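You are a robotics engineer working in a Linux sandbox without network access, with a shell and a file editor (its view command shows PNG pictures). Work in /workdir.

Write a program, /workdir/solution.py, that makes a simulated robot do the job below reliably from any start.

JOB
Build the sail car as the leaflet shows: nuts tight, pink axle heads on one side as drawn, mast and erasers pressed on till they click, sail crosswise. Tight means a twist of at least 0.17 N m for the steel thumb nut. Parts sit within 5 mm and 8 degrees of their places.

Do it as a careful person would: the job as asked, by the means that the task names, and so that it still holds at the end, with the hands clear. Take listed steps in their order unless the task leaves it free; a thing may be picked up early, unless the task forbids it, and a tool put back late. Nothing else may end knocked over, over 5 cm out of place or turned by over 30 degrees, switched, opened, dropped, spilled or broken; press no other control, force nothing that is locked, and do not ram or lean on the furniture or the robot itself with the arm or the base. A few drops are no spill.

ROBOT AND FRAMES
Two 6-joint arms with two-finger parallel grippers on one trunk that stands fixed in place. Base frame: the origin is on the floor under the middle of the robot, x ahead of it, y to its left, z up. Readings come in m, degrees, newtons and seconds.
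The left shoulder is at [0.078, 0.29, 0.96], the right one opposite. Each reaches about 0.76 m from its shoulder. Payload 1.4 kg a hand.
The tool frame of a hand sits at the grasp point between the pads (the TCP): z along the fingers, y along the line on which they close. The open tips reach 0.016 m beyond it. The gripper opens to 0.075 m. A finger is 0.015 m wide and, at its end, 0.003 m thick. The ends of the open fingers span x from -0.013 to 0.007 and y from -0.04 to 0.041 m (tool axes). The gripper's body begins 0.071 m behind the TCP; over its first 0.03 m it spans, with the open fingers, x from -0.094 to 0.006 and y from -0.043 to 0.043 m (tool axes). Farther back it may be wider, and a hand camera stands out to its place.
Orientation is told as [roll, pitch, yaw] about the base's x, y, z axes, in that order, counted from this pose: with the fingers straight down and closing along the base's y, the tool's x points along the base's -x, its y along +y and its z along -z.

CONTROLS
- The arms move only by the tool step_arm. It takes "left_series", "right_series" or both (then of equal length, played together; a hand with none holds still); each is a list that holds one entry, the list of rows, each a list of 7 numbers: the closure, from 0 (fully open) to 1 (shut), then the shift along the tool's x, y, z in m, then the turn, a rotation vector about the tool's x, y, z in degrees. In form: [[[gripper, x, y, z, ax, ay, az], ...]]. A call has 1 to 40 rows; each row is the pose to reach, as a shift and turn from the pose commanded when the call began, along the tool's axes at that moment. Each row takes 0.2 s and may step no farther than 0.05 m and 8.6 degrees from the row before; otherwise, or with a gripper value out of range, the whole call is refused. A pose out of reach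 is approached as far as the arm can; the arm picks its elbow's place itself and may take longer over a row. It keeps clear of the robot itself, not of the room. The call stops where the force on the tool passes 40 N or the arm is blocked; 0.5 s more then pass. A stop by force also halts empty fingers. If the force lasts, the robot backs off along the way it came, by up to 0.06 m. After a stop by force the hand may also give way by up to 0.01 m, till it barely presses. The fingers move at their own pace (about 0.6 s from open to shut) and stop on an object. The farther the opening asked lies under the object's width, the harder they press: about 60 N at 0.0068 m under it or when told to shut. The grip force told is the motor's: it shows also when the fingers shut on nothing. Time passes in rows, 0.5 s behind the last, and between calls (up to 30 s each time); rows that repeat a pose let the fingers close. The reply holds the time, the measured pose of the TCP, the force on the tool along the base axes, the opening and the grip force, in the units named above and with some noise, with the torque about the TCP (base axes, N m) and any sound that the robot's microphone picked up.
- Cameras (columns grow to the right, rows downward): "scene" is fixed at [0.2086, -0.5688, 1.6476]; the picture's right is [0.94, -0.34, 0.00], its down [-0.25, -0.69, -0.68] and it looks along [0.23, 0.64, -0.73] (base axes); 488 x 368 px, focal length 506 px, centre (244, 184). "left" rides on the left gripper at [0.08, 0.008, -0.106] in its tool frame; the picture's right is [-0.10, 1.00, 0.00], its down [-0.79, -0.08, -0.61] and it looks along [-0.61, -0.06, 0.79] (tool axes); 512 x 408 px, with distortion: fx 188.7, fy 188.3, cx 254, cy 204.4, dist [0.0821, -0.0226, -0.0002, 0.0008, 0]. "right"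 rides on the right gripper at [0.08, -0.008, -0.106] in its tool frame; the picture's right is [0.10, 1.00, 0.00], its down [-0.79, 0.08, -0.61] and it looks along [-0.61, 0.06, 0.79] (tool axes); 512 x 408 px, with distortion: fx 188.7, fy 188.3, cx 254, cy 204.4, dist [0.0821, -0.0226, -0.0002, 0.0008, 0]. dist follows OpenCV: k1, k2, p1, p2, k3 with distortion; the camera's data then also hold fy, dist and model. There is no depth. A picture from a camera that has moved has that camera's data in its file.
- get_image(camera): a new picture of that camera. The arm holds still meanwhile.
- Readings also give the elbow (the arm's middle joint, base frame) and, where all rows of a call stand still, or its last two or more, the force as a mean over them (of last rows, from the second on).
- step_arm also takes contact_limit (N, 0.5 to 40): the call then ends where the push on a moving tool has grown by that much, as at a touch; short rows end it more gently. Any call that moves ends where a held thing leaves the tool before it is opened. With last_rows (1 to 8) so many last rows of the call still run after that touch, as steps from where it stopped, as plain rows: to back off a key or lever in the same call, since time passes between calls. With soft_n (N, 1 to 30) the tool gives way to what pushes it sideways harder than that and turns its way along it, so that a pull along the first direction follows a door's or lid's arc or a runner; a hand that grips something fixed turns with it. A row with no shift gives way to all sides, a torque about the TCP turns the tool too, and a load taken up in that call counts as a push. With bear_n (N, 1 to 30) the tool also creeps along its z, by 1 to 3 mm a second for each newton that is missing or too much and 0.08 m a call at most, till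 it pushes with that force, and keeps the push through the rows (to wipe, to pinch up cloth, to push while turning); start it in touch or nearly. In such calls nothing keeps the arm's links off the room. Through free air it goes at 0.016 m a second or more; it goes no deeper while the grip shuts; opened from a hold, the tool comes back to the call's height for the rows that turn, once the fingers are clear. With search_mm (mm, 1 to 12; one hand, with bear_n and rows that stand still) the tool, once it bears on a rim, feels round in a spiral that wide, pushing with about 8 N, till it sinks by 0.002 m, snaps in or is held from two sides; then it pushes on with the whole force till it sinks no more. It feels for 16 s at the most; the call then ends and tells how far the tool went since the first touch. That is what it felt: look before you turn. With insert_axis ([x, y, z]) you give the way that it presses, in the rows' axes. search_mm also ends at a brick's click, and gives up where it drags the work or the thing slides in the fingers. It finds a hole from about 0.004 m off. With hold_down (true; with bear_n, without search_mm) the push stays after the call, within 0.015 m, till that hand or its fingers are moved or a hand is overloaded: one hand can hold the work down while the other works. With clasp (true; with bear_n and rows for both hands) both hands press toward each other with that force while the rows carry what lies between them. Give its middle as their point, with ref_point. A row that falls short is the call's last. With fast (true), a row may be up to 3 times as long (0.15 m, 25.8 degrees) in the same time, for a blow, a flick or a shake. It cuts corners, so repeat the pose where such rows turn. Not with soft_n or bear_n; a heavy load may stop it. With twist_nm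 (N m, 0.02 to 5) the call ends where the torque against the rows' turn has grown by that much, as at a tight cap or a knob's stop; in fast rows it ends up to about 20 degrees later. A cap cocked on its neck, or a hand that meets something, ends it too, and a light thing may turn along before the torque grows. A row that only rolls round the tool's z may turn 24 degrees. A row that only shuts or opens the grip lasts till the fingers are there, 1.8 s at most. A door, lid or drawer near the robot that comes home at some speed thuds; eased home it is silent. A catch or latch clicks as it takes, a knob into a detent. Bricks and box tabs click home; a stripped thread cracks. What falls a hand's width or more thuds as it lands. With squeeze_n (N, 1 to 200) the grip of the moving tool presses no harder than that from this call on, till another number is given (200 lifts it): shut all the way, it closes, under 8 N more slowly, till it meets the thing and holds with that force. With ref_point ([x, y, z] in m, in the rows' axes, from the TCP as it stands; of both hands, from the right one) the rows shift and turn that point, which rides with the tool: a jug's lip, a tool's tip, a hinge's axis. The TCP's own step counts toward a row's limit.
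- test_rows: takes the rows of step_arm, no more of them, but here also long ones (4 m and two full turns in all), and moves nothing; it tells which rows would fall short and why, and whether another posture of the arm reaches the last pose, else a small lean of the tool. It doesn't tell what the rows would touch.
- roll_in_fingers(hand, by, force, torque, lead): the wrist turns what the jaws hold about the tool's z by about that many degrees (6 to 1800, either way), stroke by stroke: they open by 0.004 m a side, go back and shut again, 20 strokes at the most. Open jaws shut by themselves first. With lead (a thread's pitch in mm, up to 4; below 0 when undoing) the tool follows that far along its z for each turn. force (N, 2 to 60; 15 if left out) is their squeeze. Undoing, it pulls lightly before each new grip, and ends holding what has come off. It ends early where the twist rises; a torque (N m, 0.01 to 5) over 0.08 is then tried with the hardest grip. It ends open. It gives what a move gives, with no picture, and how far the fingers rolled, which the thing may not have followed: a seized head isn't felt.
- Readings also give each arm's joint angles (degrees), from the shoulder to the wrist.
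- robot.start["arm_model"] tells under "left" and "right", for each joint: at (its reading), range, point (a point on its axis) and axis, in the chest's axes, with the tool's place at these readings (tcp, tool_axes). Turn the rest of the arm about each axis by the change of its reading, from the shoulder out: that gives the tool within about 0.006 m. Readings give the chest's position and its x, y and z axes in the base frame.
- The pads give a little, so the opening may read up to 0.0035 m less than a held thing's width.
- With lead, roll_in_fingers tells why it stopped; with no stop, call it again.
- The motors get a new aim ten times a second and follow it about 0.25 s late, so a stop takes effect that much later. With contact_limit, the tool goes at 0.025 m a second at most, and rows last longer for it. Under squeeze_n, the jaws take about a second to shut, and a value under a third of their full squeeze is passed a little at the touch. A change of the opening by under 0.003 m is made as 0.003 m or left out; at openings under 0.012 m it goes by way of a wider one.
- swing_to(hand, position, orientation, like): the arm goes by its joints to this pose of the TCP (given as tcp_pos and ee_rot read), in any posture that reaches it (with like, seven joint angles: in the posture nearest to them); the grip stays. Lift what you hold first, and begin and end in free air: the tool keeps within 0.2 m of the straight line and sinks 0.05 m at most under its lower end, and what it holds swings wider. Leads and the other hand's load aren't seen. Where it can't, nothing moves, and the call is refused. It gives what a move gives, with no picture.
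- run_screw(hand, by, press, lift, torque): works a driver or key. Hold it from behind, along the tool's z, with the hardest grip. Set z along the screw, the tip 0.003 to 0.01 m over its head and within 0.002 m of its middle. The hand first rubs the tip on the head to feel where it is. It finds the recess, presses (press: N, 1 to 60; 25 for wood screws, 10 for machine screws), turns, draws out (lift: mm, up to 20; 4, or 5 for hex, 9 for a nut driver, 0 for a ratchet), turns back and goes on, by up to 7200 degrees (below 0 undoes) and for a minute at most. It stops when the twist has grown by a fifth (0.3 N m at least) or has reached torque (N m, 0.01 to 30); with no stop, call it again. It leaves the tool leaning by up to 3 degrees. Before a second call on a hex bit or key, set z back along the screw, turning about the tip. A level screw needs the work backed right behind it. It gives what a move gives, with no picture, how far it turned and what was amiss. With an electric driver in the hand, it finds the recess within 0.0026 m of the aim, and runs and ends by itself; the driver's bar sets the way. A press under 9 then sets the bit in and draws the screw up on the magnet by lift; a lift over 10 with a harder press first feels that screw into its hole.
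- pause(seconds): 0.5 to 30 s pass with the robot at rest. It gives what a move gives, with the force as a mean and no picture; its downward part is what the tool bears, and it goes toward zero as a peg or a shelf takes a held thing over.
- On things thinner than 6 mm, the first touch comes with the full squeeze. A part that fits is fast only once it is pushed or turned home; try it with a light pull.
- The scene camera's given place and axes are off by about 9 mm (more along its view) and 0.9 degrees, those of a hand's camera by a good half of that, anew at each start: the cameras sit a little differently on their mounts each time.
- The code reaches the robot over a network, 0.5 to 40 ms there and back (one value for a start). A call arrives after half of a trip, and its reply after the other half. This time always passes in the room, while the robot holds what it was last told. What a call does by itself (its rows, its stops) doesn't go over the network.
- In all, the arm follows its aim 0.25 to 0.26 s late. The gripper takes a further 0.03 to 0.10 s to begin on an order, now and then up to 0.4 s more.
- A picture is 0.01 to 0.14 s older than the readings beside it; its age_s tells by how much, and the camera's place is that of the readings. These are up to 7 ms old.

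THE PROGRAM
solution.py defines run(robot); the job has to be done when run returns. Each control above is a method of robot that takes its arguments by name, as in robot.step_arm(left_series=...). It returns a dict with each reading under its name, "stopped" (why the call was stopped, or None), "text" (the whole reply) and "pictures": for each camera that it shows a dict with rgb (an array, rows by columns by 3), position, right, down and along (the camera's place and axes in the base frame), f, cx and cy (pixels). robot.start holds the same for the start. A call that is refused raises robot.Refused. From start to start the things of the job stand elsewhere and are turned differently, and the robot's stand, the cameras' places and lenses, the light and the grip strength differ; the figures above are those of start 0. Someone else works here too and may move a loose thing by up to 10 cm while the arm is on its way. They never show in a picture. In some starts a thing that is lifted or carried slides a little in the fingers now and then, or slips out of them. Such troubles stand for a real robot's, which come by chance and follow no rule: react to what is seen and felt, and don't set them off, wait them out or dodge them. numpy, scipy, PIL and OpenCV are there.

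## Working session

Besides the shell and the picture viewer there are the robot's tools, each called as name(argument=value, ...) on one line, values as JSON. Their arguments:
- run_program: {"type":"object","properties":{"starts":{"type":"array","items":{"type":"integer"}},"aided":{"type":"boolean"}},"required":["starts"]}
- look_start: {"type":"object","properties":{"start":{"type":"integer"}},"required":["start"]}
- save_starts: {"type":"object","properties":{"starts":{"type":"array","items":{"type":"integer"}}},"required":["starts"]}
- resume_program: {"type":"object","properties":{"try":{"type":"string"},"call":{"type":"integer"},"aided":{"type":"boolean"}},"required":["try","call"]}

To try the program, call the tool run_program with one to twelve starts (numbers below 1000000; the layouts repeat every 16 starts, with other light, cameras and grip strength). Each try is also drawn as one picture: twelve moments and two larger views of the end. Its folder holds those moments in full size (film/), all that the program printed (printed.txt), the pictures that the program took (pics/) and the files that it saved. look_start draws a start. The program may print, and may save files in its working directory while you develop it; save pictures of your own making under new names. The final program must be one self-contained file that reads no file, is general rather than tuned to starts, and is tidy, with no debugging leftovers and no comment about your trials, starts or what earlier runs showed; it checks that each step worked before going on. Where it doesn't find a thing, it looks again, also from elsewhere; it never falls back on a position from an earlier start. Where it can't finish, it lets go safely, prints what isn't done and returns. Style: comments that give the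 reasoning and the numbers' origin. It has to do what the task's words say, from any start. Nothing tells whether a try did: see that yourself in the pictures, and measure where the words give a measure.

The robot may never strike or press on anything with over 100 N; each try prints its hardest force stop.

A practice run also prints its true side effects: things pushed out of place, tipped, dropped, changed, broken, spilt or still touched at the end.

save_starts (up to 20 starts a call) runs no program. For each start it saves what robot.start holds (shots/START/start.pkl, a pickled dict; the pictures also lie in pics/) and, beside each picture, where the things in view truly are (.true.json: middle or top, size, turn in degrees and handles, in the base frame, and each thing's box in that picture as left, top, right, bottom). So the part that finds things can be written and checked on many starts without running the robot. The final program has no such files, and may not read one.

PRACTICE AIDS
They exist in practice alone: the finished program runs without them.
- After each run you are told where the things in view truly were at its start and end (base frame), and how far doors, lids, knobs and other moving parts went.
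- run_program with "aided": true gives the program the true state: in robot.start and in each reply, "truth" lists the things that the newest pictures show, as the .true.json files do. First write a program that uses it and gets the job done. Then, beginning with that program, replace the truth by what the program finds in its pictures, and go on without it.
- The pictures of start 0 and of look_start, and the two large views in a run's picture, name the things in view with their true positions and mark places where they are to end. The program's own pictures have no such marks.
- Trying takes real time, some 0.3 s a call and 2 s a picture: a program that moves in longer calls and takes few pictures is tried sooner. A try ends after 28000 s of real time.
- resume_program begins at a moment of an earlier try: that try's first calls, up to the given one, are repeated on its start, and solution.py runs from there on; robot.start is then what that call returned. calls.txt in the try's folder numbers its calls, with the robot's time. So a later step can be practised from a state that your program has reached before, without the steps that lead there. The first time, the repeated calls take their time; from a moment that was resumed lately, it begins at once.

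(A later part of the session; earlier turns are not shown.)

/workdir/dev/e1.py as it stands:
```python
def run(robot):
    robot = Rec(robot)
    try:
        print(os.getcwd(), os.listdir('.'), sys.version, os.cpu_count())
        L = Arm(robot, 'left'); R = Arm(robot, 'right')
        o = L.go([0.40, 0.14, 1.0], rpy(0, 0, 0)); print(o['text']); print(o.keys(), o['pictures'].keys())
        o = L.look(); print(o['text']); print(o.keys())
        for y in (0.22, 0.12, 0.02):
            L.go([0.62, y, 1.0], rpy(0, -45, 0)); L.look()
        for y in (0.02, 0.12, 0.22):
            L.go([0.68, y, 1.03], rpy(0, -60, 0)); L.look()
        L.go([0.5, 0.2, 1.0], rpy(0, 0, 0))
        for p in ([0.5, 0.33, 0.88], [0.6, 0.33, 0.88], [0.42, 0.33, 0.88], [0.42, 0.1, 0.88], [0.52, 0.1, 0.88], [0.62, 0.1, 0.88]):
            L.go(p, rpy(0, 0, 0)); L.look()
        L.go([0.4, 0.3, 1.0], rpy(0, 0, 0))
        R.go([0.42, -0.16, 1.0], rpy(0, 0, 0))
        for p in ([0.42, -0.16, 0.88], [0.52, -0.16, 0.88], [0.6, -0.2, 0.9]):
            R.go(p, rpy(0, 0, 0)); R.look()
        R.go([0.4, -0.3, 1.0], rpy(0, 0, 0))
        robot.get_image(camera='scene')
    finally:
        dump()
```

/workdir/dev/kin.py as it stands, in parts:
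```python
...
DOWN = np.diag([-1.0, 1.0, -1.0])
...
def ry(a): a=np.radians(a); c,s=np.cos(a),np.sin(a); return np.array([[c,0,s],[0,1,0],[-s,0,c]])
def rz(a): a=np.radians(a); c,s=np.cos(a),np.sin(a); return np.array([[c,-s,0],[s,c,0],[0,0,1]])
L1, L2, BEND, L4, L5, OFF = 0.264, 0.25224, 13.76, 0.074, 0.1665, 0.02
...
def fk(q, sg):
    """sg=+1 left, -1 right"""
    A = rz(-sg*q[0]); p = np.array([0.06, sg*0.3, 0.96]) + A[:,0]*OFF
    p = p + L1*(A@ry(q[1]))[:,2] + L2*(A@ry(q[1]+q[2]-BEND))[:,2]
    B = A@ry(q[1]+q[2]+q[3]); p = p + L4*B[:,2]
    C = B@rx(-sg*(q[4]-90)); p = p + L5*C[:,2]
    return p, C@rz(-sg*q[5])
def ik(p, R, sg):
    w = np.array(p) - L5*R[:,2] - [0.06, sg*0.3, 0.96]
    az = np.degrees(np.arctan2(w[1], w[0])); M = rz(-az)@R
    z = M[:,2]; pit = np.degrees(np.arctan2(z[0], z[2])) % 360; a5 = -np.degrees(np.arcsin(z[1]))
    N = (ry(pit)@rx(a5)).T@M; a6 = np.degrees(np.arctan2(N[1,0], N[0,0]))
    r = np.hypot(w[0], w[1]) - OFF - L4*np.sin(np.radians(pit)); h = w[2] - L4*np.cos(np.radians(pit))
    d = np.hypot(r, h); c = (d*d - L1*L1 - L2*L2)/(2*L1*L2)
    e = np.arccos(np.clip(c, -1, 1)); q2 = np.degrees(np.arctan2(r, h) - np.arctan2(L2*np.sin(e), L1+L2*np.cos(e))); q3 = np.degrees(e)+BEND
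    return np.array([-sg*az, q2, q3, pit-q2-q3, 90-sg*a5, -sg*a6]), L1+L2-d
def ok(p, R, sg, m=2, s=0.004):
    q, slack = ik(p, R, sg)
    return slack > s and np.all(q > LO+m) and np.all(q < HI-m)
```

```bash
cd /workdir; python3 - <<'E'
import re
s=open('dev/kin.py').read()
s=s.replace("return p, C@rz(-sg*q[5])","R = C@rz(-sg*q[5])\n    return p + SIDE*R[:,0], R").replace("w = np.array(p) - L5*R[:,2]","w = np.array(p) - L5*R[:,2] - SIDE*R[:,0]").replace("LO = ","SIDE = 0.044\nLO = ")
open('dev/kin.py','w').write(s)
E
python3 - <<'E'
import pickle, numpy as np, sys
sys.path.insert(0,'dev')
from kin import *
np.set_printoptions(precision=4,suppress=True,linewidth=150)
log=pickle.load(open('runs/003_start0/log.pkl','rb'))
for n,k,o in log[::3]:
    if 'left_tcp_pos' in o:
        s='right' if 'right_series' in k else 'left'; sg=1 if s=='left' else -1
        q=np.delete(o[s+'_joint angles'],2); p,R=fk(q,sg)
        Rm=Rot.from_euler('xyz',o[s+'_ee_rot'],degrees=True).as_matrix()@DOWN
        qq,sl=ik(o[s+'_tcp_pos'],Rm,sg)
        print(s,((p-o[s+'_tcp_pos'])*1000).round(1),Rot.from_matrix(R@Rm.T).as_rotvec(degrees=True).round(2),(qq-q).round(2),round(sl,4),o['chest position'])
def minpitch(p,sg,yaw,slack=0.01):
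    for t in range(0,91,1):
        if ok(p,rz(yaw)@ry(-t)@DOWN,sg,2,slack): return t
    return None
for b in [(.498,.095),(.498,.045),(.498,-.005),(.448,.045),(.448,.095),(.448,-.005),(.448,.145)]:
    print(b)
    for name,d in dict(stud0=(-.03,0,.80),stud1=(.03,0,.80),deck=(-.115,-.255,.765),wheelL=(0,.19,.78),wheelR=(-.025,-.19,.78),axleF=(.12,.28,.77),FL=(.06,.05,.78),FR=(.06,-.05,.78),hub=(.05,-.19,.76),mast=(.12,-.17,.85),masthole=(.105,0,.86),top=(.105,0,.95)).items():
        p=np.array([b[0]+d[0],b[1]+d[1],d[2]])
        out=[]
        for sg in (1,-1):
            az=np.degrees(np.arctan2(p[1]-sg*.3,p[0]-.06))
            out.append((round(az),minpitch(p,sg,0),minpitch(p,sg,az)))
        print('  ',name,out)
E
```

```text
left [ 0.2 -0.2 -0.5] [ 0.01 -0.07 -0.  ] [-0.03 -0.01 -0.09  0.16 -0.04 -0.03] 0.1117 [0.0, -0.0, 0.9601]
left [ 0.1 -0.3 -0.1] [-0.06 -0.01 -0.06] [-0.01 -0.01 -0.01  0.04  0.08 -0.  ] 0.0581 [0.0, -0.0, 0.9601]
left [ 0.1 -0.2 -0.1] [-0.04 -0.04  0.04] [-0.02 -2.14  4.33 -2.15 -0.04 -0.05] 0.0001 [0.0, -0.0, 0.9601]
left [0.4 0.5 0.5] [ 0.01 -0.11  0.12] [ 0.03 -3.52  7.27 -3.65 -0.1  -0.02] 0.0003 [0.0, -0.0, 0.9601]
left [ 0.3  0.2 -0.9] [ 0.05  0.08 -0.04] [ 0.03 -0.81  1.47 -0.74  0.04  0.07] 0.0001 [0.0, -0.0, 0.9601]
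left [ 0.3 -0.2 -0.3] [ 0.04  0.04 -0.05] [-0.01 -4.26  8.63 -4.4   0.01  0.05] 0.0006 [0.0, -0.0, 0.9601]
right [-0.  -0.1 -0.1] [0.   0.07 0.1 ] [ 0.   -0.06  0.06 -0.06  0.02  0.1 ] 0.1028 [0.0, -0.0, 0.9601]
right [ 0.4 -0.3 -0.2] [-0.09 -0.   -0.  ] [ 0.01 -0.08  0.03  0.05 -0.09  0.01] 0.1352 [0.0, -0.0, 0.9601]
(0.498, 0.095)
   stud0 [(-27, 0, 0), (44, 27, 22)]
   stud1 [(-24, 9, 9), (40, 40, 33)]
   deck [(-55, 27, 20), (23, 0, 0)]
   wheelL [(-2, 0, 0), (53, None, 69)]
   wheelR [(-44, 27, 22), (26, 0, 0)]
   axleF [(8, 20, 20), (50, None, None)]
   FL [(-17, 11, 11), (42, 61, 46)]
   FR [(-27, 21, 20), (35, 35, 30)]
   hub [(-39, 43, 36), (23, 12, 12)]
   mast [(-34, 58, 49), (22, 34, 32)]
   masthole [(-21, 29, 28), (36, 60, 50)]
   top [(-21, 37, 35), (36, 66, 56)]
(0.498, 0.045)
   stud0 [(-32, 0, 2), (40, 15, 14)]
   stud1 [(-29, 15, 14), (36, 29, 25)]
   deck [(-58, 50, 30), (16, 0, 0)]
   wheelL [(-8, 0, 0), (51, None, 53)]
   wheelR [(-47, 41, 31), (21, 0, 0)]
   axleF [(3, 19, 19), (48, None, None)]
   FL [(-22, 15, 15), (38, 46, 38)]
   FR [(-31, 28, 25), (31, 26, 24)]
   hub [(-42, 59, 44), (18, 8, 8)]
   mast [(-37, 72, 58), (17, 29, 28)]
   masthole [(-25, 35, 32), (32, 49, 43)]
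   top [(-25, 42, 39), (32, 56, 49)]
(0.498, -0.005)
   stud0 [(-37, 8, 9), (36, 6, 7)]
   stud1 [(-33, 22, 20), (32, 20, 19)]
   deck [(-60, 83, 40), (7, 0, 0)]
   wheelL [(-15, 0, 0), (48, 61, 42)]
   wheelR [(-50, 60, 40), (14, 0, 0)]
   axleF [(-3, 19, 19), (46, None, None)]
   FL [(-27, 21, 20), (35, 35, 30)]
   FR [(-35, 37, 32), (26, 19, 19)]
   hub [(-45, None, 55), (12, 5, 5)]
   mast [(-40, None, 69), (13, 26, 25)]
   masthole [(-29, 42, 38), (29, 40, 37)]
   top [(-29, 49, 44), (29, 48, 43)]
(0.448, 0.045)
   stud0 [(-35, 0, 0), (44, 4, 6)]
   stud1 [(-31, 3, 4), (40, 18, 16)]
   deck [(-62, 41, 24), (18, 0, 0)]
   wheelL [(-10, 0, 0), (54, 76, 44)]
   wheelR [(-51, 31, 23), (23, 0, 0)]
   axleF [(3, 7, 7), (51, None, None)]
   FL [(-25, 3, 4), (41, 35, 28)]
   FR [(-34, 16, 16), (33, 15, 14)]
   hub [(-45, 46, 35), (19, 0, 0)]
   mast [(-40, 59, 47), (19, 18, 18)]
   masthole [(-27, 24, 22), (35, 38, 33)]
   top [(-27, 32, 30), (35, 46, 40)]
(0.448, 0.095)
   stud0 [(-30, 0, 0), (48, 16, 14)]
   stud1 [(-26, 0, 0), (43, 29, 24)]
   deck [(-59, 16, 13), (27, 0, 0)]
   wheelL [(-2, 0, 0), (56, None, 57)]
   wheelR [(-47, 16, 14), (29, 0, 0)]
   axleF [(8, 9, 9), (53, None, None)]
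   FL [(-19, 0, 0), (45, 49, 37)]
   FR [(-30, 9, 9), (38, 24, 21)]
   hub [(-42, 32, 26), (25, 0, 1)]
   mast [(-36, 46, 39), (24, 23, 22)]
   masthole [(-23, 18, 18), (39, 48, 40)]
   top [(-23, 27, 25), (39, 56, 46)]
(0.448, -0.005)
   stud0 [(-40, 0, 0), (39, 0, 0)]
   stud1 [(-36, 10, 10), (35, 9, 9)]
   deck [(-64, 78, 34), (8, 0, 0)]
   wheelL [(-17, 0, 0), (51, 51, 34)]
   wheelR [(-54, 50, 32), (16, 0, 0)]
   axleF [(-3, 7, 7), (49, None, None)]
   FL [(-30, 9, 9), (38, 24, 21)]
   FR [(-38, 26, 22), (29, 8, 8)]
   hub [(-48, 67, 44), (13, 0, 0)]
   mast [(-43, 76, 56), (14, 14, 14)]
   masthole [(-32, 31, 28), (31, 29, 27)]
   top [(-32, 39, 35), (31, 38, 34)]
(0.448, 0.145)
   stud0 [(-23, 0, 0), (51, 31, 23)]
   stud1 [(-20, 0, 0), (47, 43, 32)]
   deck [(-56, 0, 3), (35, 0, 0)]
   wheelL [(5, 0, 0), (59, None, 78)]
   wheelR [(-44, 4, 6), (35, 0, 0)]
   axleF [(14, 11, 11), (55, None, None)]
   FL [(-13, 0, 0), (48, 69, 46)]
   FR [(-25, 3, 4), (41, 35, 28)]
   hub [(-38, 21, 19), (30, 6, 7)]
   mast [(-33, 37, 33), (28, 29, 27)]
   masthole [(-17, 14, 14), (42, 62, 48)]
   top [(-17, 22, 22), (42, 68, 54)]
```

```bash
cd /workdir; cat > dev/base.py <<'E'
import time, pickle, os, sys, cv2
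np.set_printoptions(precision=4, suppress=True, linewidth=160)
def rpy(r, p, y): return Rot.from_euler('xyz', [r, p, y], degrees=True).as_matrix() @ DOWN
def to_rpy(R): return Rot.from_matrix(R @ DOWN).as_euler('xyz', degrees=True)
LOG = []
class Rec:
    def __init__(s, robot): s.r = robot; s.start = robot.start; s.Refused = robot.Refused; LOG.append(('start', {}, robot.start))
    def __getattr__(s, n):
        f = getattr(s.r, n)
        def g(**k):
            o = f(**k); LOG.append((n, k, o)); return o
        return g
def dump(): pickle.dump(LOG, open('log.pkl', 'wb'))
class Arm:
    def __init__(s, robot, side):
        s.robot, s.side = robot, side; s.take(robot.start); s.g = 0.0; s.sg = 1 if side == 'left' else -1
        s.cp, s.cR = s.p.copy(), s.R.copy()
    def take(s, o):
        s.o = o
        s.p = np.array(o[s.side + '_tcp_pos']); s.R = rpy(*o[s.side + '_ee_rot']); s.f = np.array(o[s.side + '_force'])
        s.q = np.delete(o[s.side + '_joint angles'], 2); s.gap = o[s.side + '_finger_gap']
    def send(s, poses, **k):
        rows = [[s.g, *(s.cR.T @ (p - s.cp)), *Rot.from_matrix(s.cR.T @ R).as_rotvec(degrees=True)] for p, R in poses]
        o = s.robot.step_arm(**{s.side + '_series': [[list(map(float, r)) for r in rows]]}, **k)
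        s.cp, s.cR = poses[-1]; s.take(o)
        print(s.side, 'cmd', s.cp, to_rpy(s.cR).round(1), 'err', ((s.p - s.cp) * 1000).round(1), 'dq', (s.q - ik(s.cp, s.cR, s.sg)[0]).round(1), 'f', s.f, 'gap', s.gap, o['stopped'], [k for k in o if 'reach' in k])
        if o['stopped']: s.cp, s.cR = s.p.copy(), s.R.copy()
        return o
    def go(s, p, R=None, g=None, step=0.04, hold=1, **k):
        if R is None: R = s.cR
        if g is not None: s.g = g
        p = np.array(p, float)
        if not ok(p, R, s.sg, 1): print('UNREACHABLE', p, to_rpy(R), ik(p, R, s.sg)); return None
        d = p - s.cp; w = Rot.from_matrix(s.cR.T @ R).as_rotvec()
        n = int(max(1, np.ceil(np.linalg.norm(d) / step), np.ceil(np.degrees(np.linalg.norm(w)) / 7)))
        return s.send([(s.cp + d * t, s.cR @ Rot.from_rotvec(w * t).as_matrix()) for t in np.minimum(np.arange(1, n + 1 + hold) / n, 1)], **k)
    def goq(s, p, R, g=None):
        if g is not None: s.g = g
        p = np.array(p, float)
        if not ok(p, R, s.sg, 1): print('UNREACHABLE', p, to_rpy(R), ik(p, R, s.sg)); return None
        q0, q1 = ik(s.cp, s.cR, s.sg)[0], ik(p, R, s.sg)[0]
        for n in range(1, 39):
            P = [fk(q0 + (q1 - q0) * t, s.sg) for t in np.arange(n + 1) / n]
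            if all(np.linalg.norm(a[0] - b[0]) < 0.04 and Rot.from_matrix(a[1].T @ b[1]).magnitude() < np.radians(7.5) for a, b in zip(P, P[1:])): break
        return s.send(P[1:] + P[-1:])
    def look(s): return s.robot.get_image(camera=s.side)
E
cat > dev/e2.py <<'E'
def views(B):
    # (side, TCP in board frame, pitch, yaw)
    return [
    ('left', (-0.03, 0.24, 0.86), 10, 0), ('left', (-0.05, 0.24, 0.83), 30, 0), ('left', (0.05, 0.27, 0.85), 25, 0), ('left', (0.16, 0.26, 0.85), 30, 0), ('left', (0.17, 0.24, 0.82), 42, 0),
    ('left', (0.17, 0.22, 0.88), 40, -10),
    ('left', (0.10, 0.14, 0.88), 25, -45), ('left', (0.03, 0.05, 0.86), 25, -80), ('left', (0.05, 0.05, 0.85), 40, -80), ('left', (-0.03, 0.0, 0.86), 20, -80), ('left', (0.08, -0.01, 0.86), 25, -60),
    ('left', (0.04, 0.0, 0.85), 5, 0), ('left', (0.10, 0.0, 0.85), 22, 0), ('left', (0.15, 0.0, 0.85), 35, -10), ('left', (-0.03, 0.0, 0.85), 0, 0), ('left', (-0.07, 0.0, 0.85), 25, 0), ('left', (-0.08, 0.03, 0.83), 35, 0),
    ('left', (-0.12, 0.15, 0.95), 5, 0), ('left', (-0.15, 0.3, 0.98), 0, 0),
    ('right', (-0.1, -0.25, 0.92), 5, 0), ('right', (-0.06, -0.25, 0.83), 5, 0), ('right', (-0.13, -0.25, 0.82), 35, 0), ('right', (0.02, -0.23, 0.84), 10, 0), ('right', (0.07, -0.23, 0.83), 25, 10),
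    ('right', (0.04, -0.23, 0.82), 40, 0),('right', (0.06, -0.23, 0.93), 40, 0), ('right', (0.14, -0.275, 0.88), 45, 0), ('right', (0.16, -0.23, 0.96), 50, 10),
    ('right', (0.02, -0.21, 0.86), 25, 70), ('right', (0.0, -0.06, 0.86), 35, 70), ('right', (-0.03, 0.0, 0.86), 30, 70), ('right', (0.04, 0.0, 0.88), 42, 55), ('right', (-0.1, -0.2, 0.97), 10, 20),
    ]
def run(robot):
    robot = Rec(robot)
    try:
        B = np.array([0.448, 0.095, 0])
        A = {s: Arm(robot, s) for s in ('left', 'right')}
        for s, p, t, y in views(B):
            if A[s].goq(B + p, rpy(0, -t, y)): A[s].look()
        L, R = A['left'], A['right']
        # the right hand looks at the left one
        L.goq([0.40, 0.16, 0.92], rpy(0, 0, 0))
        R.goq([0.38, 0.0, 0.99], rpy(0, -80, 70)); R.look(); L.look()
        L.goq([0.40, 0.16, 0.92], rpy(0, 0, 0), g=1.0); robot.pause(seconds=0.6); R.look(); L.look()
        L.goq([0.40, 0.18, 0.92], rpy(0, 0, 80), g=0.75); R.look(); L.look()
        L.goq([0.40, 0.16, 0.92], rpy(0, 0, -100), g=0.5); R.look(); L.look()
        robot.get_image(camera='scene')
    finally:
        dump()
E
cat dev/kin.py dev/base.py dev/e2.py > solution.py; python3 - <<'E'
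exec(open('/workdir/solution.py').read())
B = np.array([0.448, 0.095, 0])
for s,p,t,y in views(B):
    sg=1 if s=='left' else -1
    R=rpy(0,-t,y); cam=B+p+R@[0.08,0,-0.106]
    if not ok(B+p,R,sg,1): print(s,p,t,y,ik(B+p,R,sg), cam-B)
    elif cam[2]<0.86: print('low cam',s,p,t,y,cam-B)
print(ik([0.38, 0.0, 0.99], rpy(0, -80, 70),-1), ik([0.40, 0.18, 0.92], rpy(0, 0, 80),1), ik([0.40, 0.16, 0.92], rpy(0, 0, -100),1))
E
```

```text
low cam left (0.17, 0.24, 0.82) 42 0 [0.0396 0.24   0.8452]
low cam right (0.04, -0.23, 0.82) 40 0 [-0.0894 -0.23    0.8498]
(array([ 29.8734,   1.9218, 136.9215, -35.8575,  50.6031,  -8.3269]), np.float64(0.27033359085697894)) (array([12.4369, 19.5664, 95.2227, 65.211 , 90.    , 92.4369]), np.float64(0.12496968519705093)) (array([ 28.8814,  24.7224,  88.0017,  67.2759,  90.    , -71.1186]), np.float64(0.10454747678415444))
```

```bash
cd /workdir; sed -i "s/('right', (0.07, -0.23, 0.83), 25, 10)/('right', (0.05, -0.245, 0.83), 25, 0)/; s/('right', (0.02, -0.21, 0.86), 25, 70)/('right', (-0.02, -0.24, 0.96), 25, 20), ('right', (-0.01, -0.21, 0.86), 25, 70)/" dev/e2.py; cat dev/kin.py dev/base.py dev/e2.py > solution.py
```

```text
(no output)
```

run_program(starts=[15], aided=true)

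```text
start 15: the program ran to its end; ended at 72 s after 83 calls; force stops 0; side effects: none; picture: runs/004_start15/film.png
truly, at the start (base frame, m): yellow axle pencil middle [0.328, 0.335, 0.768], turned -12.0 degrees; blue car wheel middle [0.448, 0.285, 0.776], turned 0.0 degrees; blue car wheel middle [0.423, -0.095, 0.776], turned 0.0 degrees; yellow axle pencil middle [0.568, 0.335, 0.768], turned -12.0 degrees; blue car wheel middle [0.448, 0.365, 0.776], turned 0.0 degrees; blue car wheel middle [0.423, -0.175, 0.776], turned 0.0 degrees; green car deck middle [0.333, -0.16, 0.763], turned 0.0 degrees; striped card sail middle [0.568, -0.18, 0.788], turned -90.0 degrees; white hub eraser middle [0.498, -0.095, 0.759], turned 90.0 degrees; white hub eraser middle [0.498, -0.175, 0.759], turned 90.0 degrees; steel thumb nut middle [0.316, 0.146, 0.758], turned -75.0 degrees; steel thumb nut middle [0.317, 0.081, 0.758], turned -175.0 degrees; purple mast pencil middle [0.568, -0.075, 0.832], turned -90.0 degrees; orange mast eraser middle [0.563, 0.154, 0.759], turned 73.0 degrees; car chassis middle [0.465, 0.095, 0.784], turned -90.0 degrees; sail car kit board middle [0.448, 0.095, 0.759], turned -90.0 degrees
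truly, at the end (base frame, m): yellow axle pencil middle [0.328, 0.335, 0.768], turned -12.0 degrees; blue car wheel middle [0.448, 0.285, 0.776], turned 0.0 degrees; yellow axle pencil middle [0.568, 0.335, 0.768], turned -12.0 degrees; blue car wheel middle [0.448, 0.365, 0.776], turned 0.0 degrees; blue car wheel middle [0.423, -0.175, 0.776], turned 0.0 degrees; green car deck middle [0.333, -0.16, 0.763], turned 0.0 degrees; striped card sail middle [0.568, -0.18, 0.788], turned -90.0 degrees; white hub eraser middle [0.498, -0.175, 0.759], turned 90.0 degrees; steel thumb nut middle [0.316, 0.146, 0.758], turned -75.0 degrees; steel thumb nut middle [0.317, 0.081, 0.758], turned -175.0 degrees; purple mast pencil middle [0.568, -0.075, 0.832], turned -90.0 degrees; orange mast eraser middle [0.563, 0.154, 0.759], turned 73.0 degrees; car chassis middle [0.465, 0.095, 0.784], turned -90.0 degrees; sail car kit board middle [0.448, 0.095, 0.759], turned -90.0 degrees; sail car leaflet middle [0.731, 0.121, 0.873], turned -86.0 degrees
  0. -35.  -0.] err [ 0.3 -1.6 -0.5] dq [-0.5  0.2 -0.3  0.5 -0.5 -0.3] f [ 4.7  4.7 -1.2] gap 0.0751 None []
right cmd [ 0.468 -0.135  0.84 ] [ -0. -10.  -0.] err [ 0.4 -0.9  1.5] dq [-0.  -0.1 -0.   0.2  0.4  0.3] f [-4.4 -1.  -0.5] gap 0.0751 None []
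right cmd [ 0.498 -0.15   0.83 ] [  0. -25.  -0.] err [-0.8  1.9 -2.7] dq [ 0.1  0.9 -0.9  0.8 -0.4  0.2] f [ 4.   1.7 -0.4] gap 0.0751 None []
right cmd [ 0.488 -0.135  0.82 ] [  0. -40.  -0.] err [-0.1 -0.2 -3.3] dq [-0.   0.6 -0.4  0.2 -0.   0.1] f [ 2.3 -0.2 -0.4] gap 0.0751 None []
right cmd [ 0.508 -0.135  0.93 ] [  0. -40.   0.] err [-1.2 -0.7 -4.2] dq [ 0.   0.3  0.5 -0.3  0.4  0.4] f [ 0.2  0.3 -0.3] gap 0.0751 None []
right cmd [ 0.588 -0.18   0.88 ] [ -0. -45.  -0.] err [-2.3 -3.2  0.4] dq [-0.2 -0.4  0.4  0.3  0.2  0.2] f [-2.5 -0.9  0. ] gap 0.0751 None []
right cmd [ 0.608 -0.135  0.96 ] [ -0. -50.  10.] err [ 0.3 -2.2 -9.3] dq [-0.2  0.7  0.6 -0.6  0.2 -0.1] f [-0.8 -0.3 -1.8] gap 0.0751 None []
right cmd [ 0.428 -0.145  0.96 ] [  0. -25.  20.] err [-0.1 -1.6 -2.2] dq [-0.2 -0.3  0.9 -0.8  0.2  0.2] f [8.1 1.6 2.9] gap 0.0751 None []
right cmd [ 0.438 -0.115  0.86 ] [  0. -25.  70.] err [-0.9 -1.9  1.8] dq [-0.  -0.3  0.1  0.2  0.5  0.4] f [ 0.7 -0.9  0.7] gap 0.0751 None []
right cmd [0.448 0.035 0.86 ] [  0. -35.  70.] err [-1.4 -1.4 -1.1] dq [-0.  -0.2  0.5 -0.  -0.  -0.4] f [-5.2 -4.  -2.4] gap 0.0751 None []
right cmd [0.418 0.095 0.86 ] [ -0. -30.  70.] err [ 0.4 -0.2  0.6] dq [-0.1 -0.3  0.5 -0.6 -0.4 -0.3] f [-2.  -1.2  0.3] gap 0.0751 None []
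right cmd [0.488 0.095 0.88 ] [ -0. -42.  55.] err [-1.5 -0.3  0.5] dq [-0.  -0.1  0.1  0.3 -0.3 -0.4] f [-1.4 -1.  -0.1] gap 0.0751 None []
right cmd [ 0.348 -0.105  0.97 ] [ -0. -10.  20.] err [ 3.   1.  -1.5] dq [-0.1  0.7 -0.5 -0.2 -0.1 -0.4] f [2.7 2.  0.5] gap 0.0751 None []
left cmd [0.4  0.16 0.92] [-0.  0.  0.] err [-1.8 -0.   1. ] dq [-0.  -0.4  0.5 -0.  -0.4 -0.3] f [-3.8  0.8  0.1] gap 0.0751 None []
right cmd [0.38 0.   0.99] [  0. -80.  70.] err [ 1.1  0.5 -1.1] dq [ 0.1  0.3 -0.5  0.8  0.3  0.3] f [ 1.8  1.4 -1.6] gap 0.0751 None []
left cmd [0.4  0.16 0.92] [-0.  0.  0.] err [ 0.1 -0.   0.3] dq [-0.  -0.1  0.3 -0.2 -0.1 -0.1] f [ 1.  -0.2  0.4] gap 0.0 None []
left cmd [0.4  0.18 0.92] [ 0.  0. 80.] err [ 0.  -0.5 -1.7] dq [ 0.1  0.6 -0.4  0.3  0.  -0.2] f [ 1.2 -0.4  0.1] gap 0.0191 None []
left cmd [0.4  0.16 0.92] [   0.    0. -100.] err [-0.3  1.7  0. ] dq [-0.2 -0.5  0.7 -0.6  0.   0.2] f [-2.   1.5 -0.4] gap 0.0371 None []
```

```bash
cd /workdir; cat > dev/sheet.py <<'E'
import sys, pickle, numpy as np, cv2
from PIL import Image
def pics(run):
    log=pickle.load(open(f'{run}/log.pkl','rb'))
    return [(i,k['camera'],o['pictures'][k['camera']]) for i,(n,k,o) in enumerate(log) if n=='get_image']
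def sheet(ims, cols, out, z=1, labels=None):
    ims=[cv2.resize(np.ascontiguousarray(i),None,fx=z,fy=z,interpolation=cv2.INTER_CUBIC) for i in ims]
    h=max(i.shape[0] for i in ims); w=max(i.shape[1] for i in ims)
    rows=-(-len(ims)//cols); m=np.zeros((rows*h,cols*w,3),np.uint8)
    for n,i in enumerate(ims):
        if labels: cv2.putText(i,str(labels[n]),(4,16),0,0.55,(255,255,0),2)
        m[n//cols*h:n//cols*h+i.shape[0],n%cols*w:n%cols*w+i.shape[1]]=i
    Image.fromarray(m).save(out)
E
python3 - <<'E'
import sys; sys.path.insert(0,'dev')
from sheet import *
P=pics('runs/004_start15')
print(len(P))
sheet([p['rgb'][:270] for i,c,p in P[:18]],3,'tmp/a.png',1.25,list(range(18)))
sheet([p['rgb'][:270] for i,c,p in P[19:34]],3,'tmp/b.png',1.25,list(range(19,34)))
sheet([p['rgb'] for i,c,p in P[34:42]],4,'tmp/c.png',1,list(range(34,42)))
E
```

```text
43
```

View /workdir/tmp/a.png

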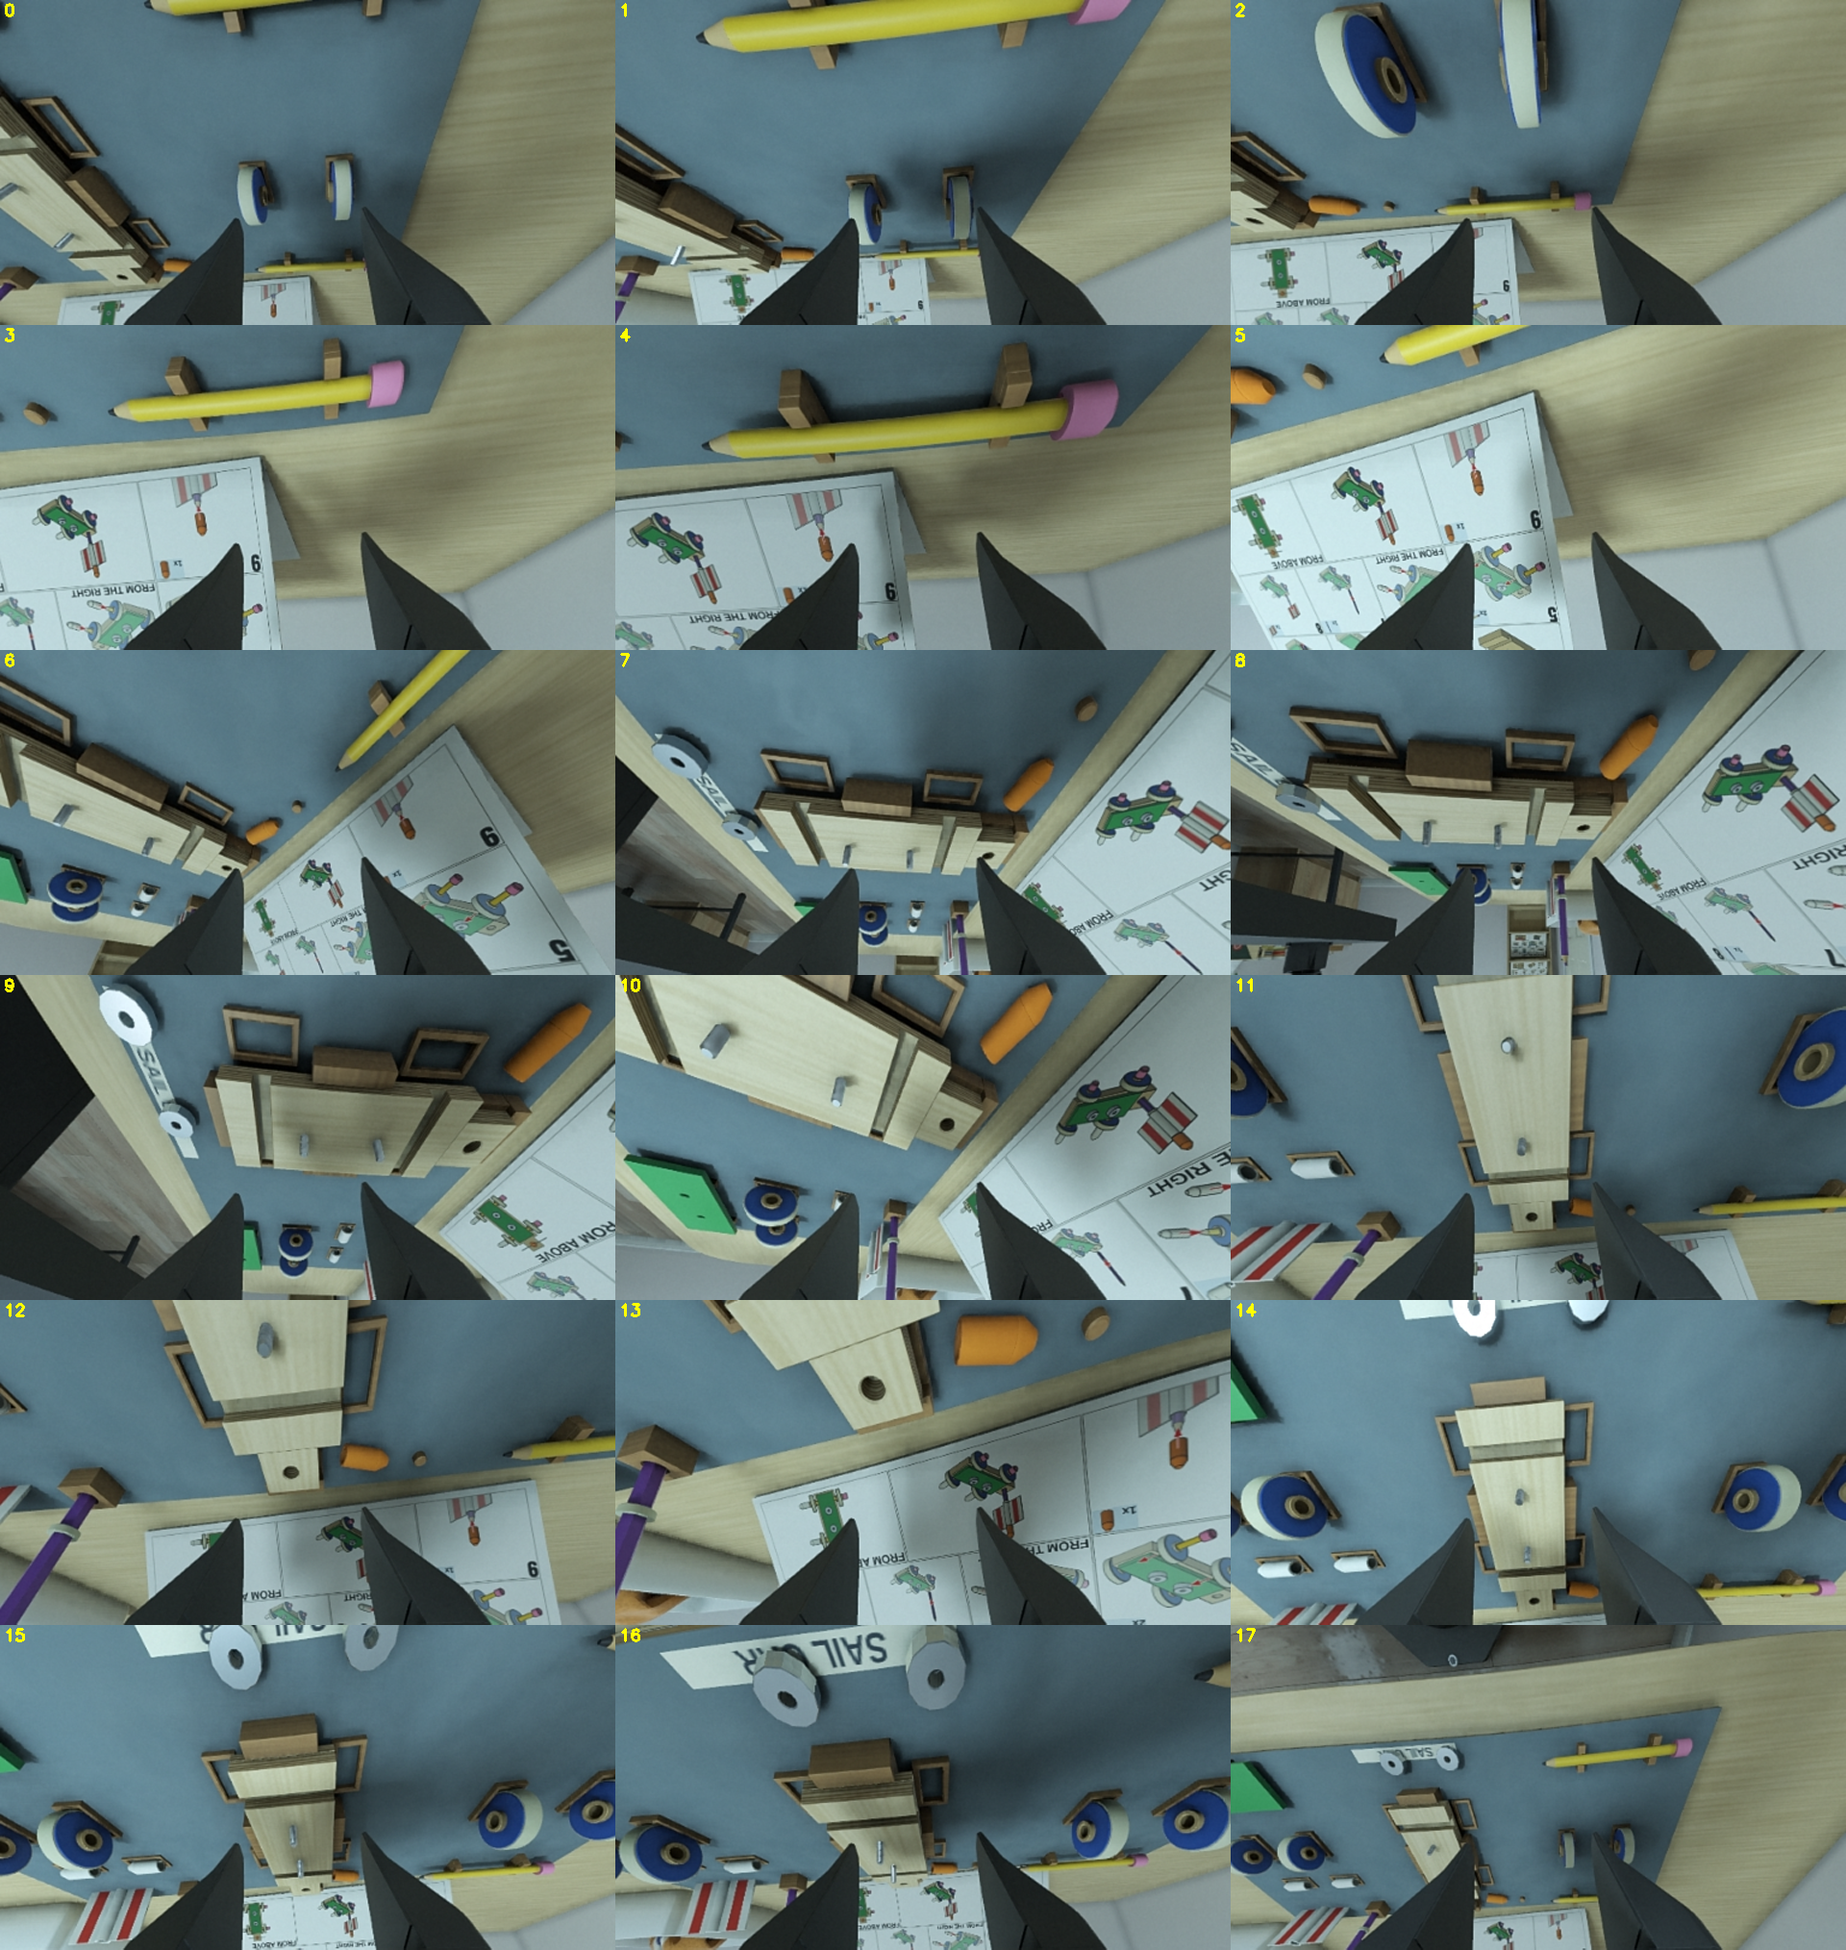

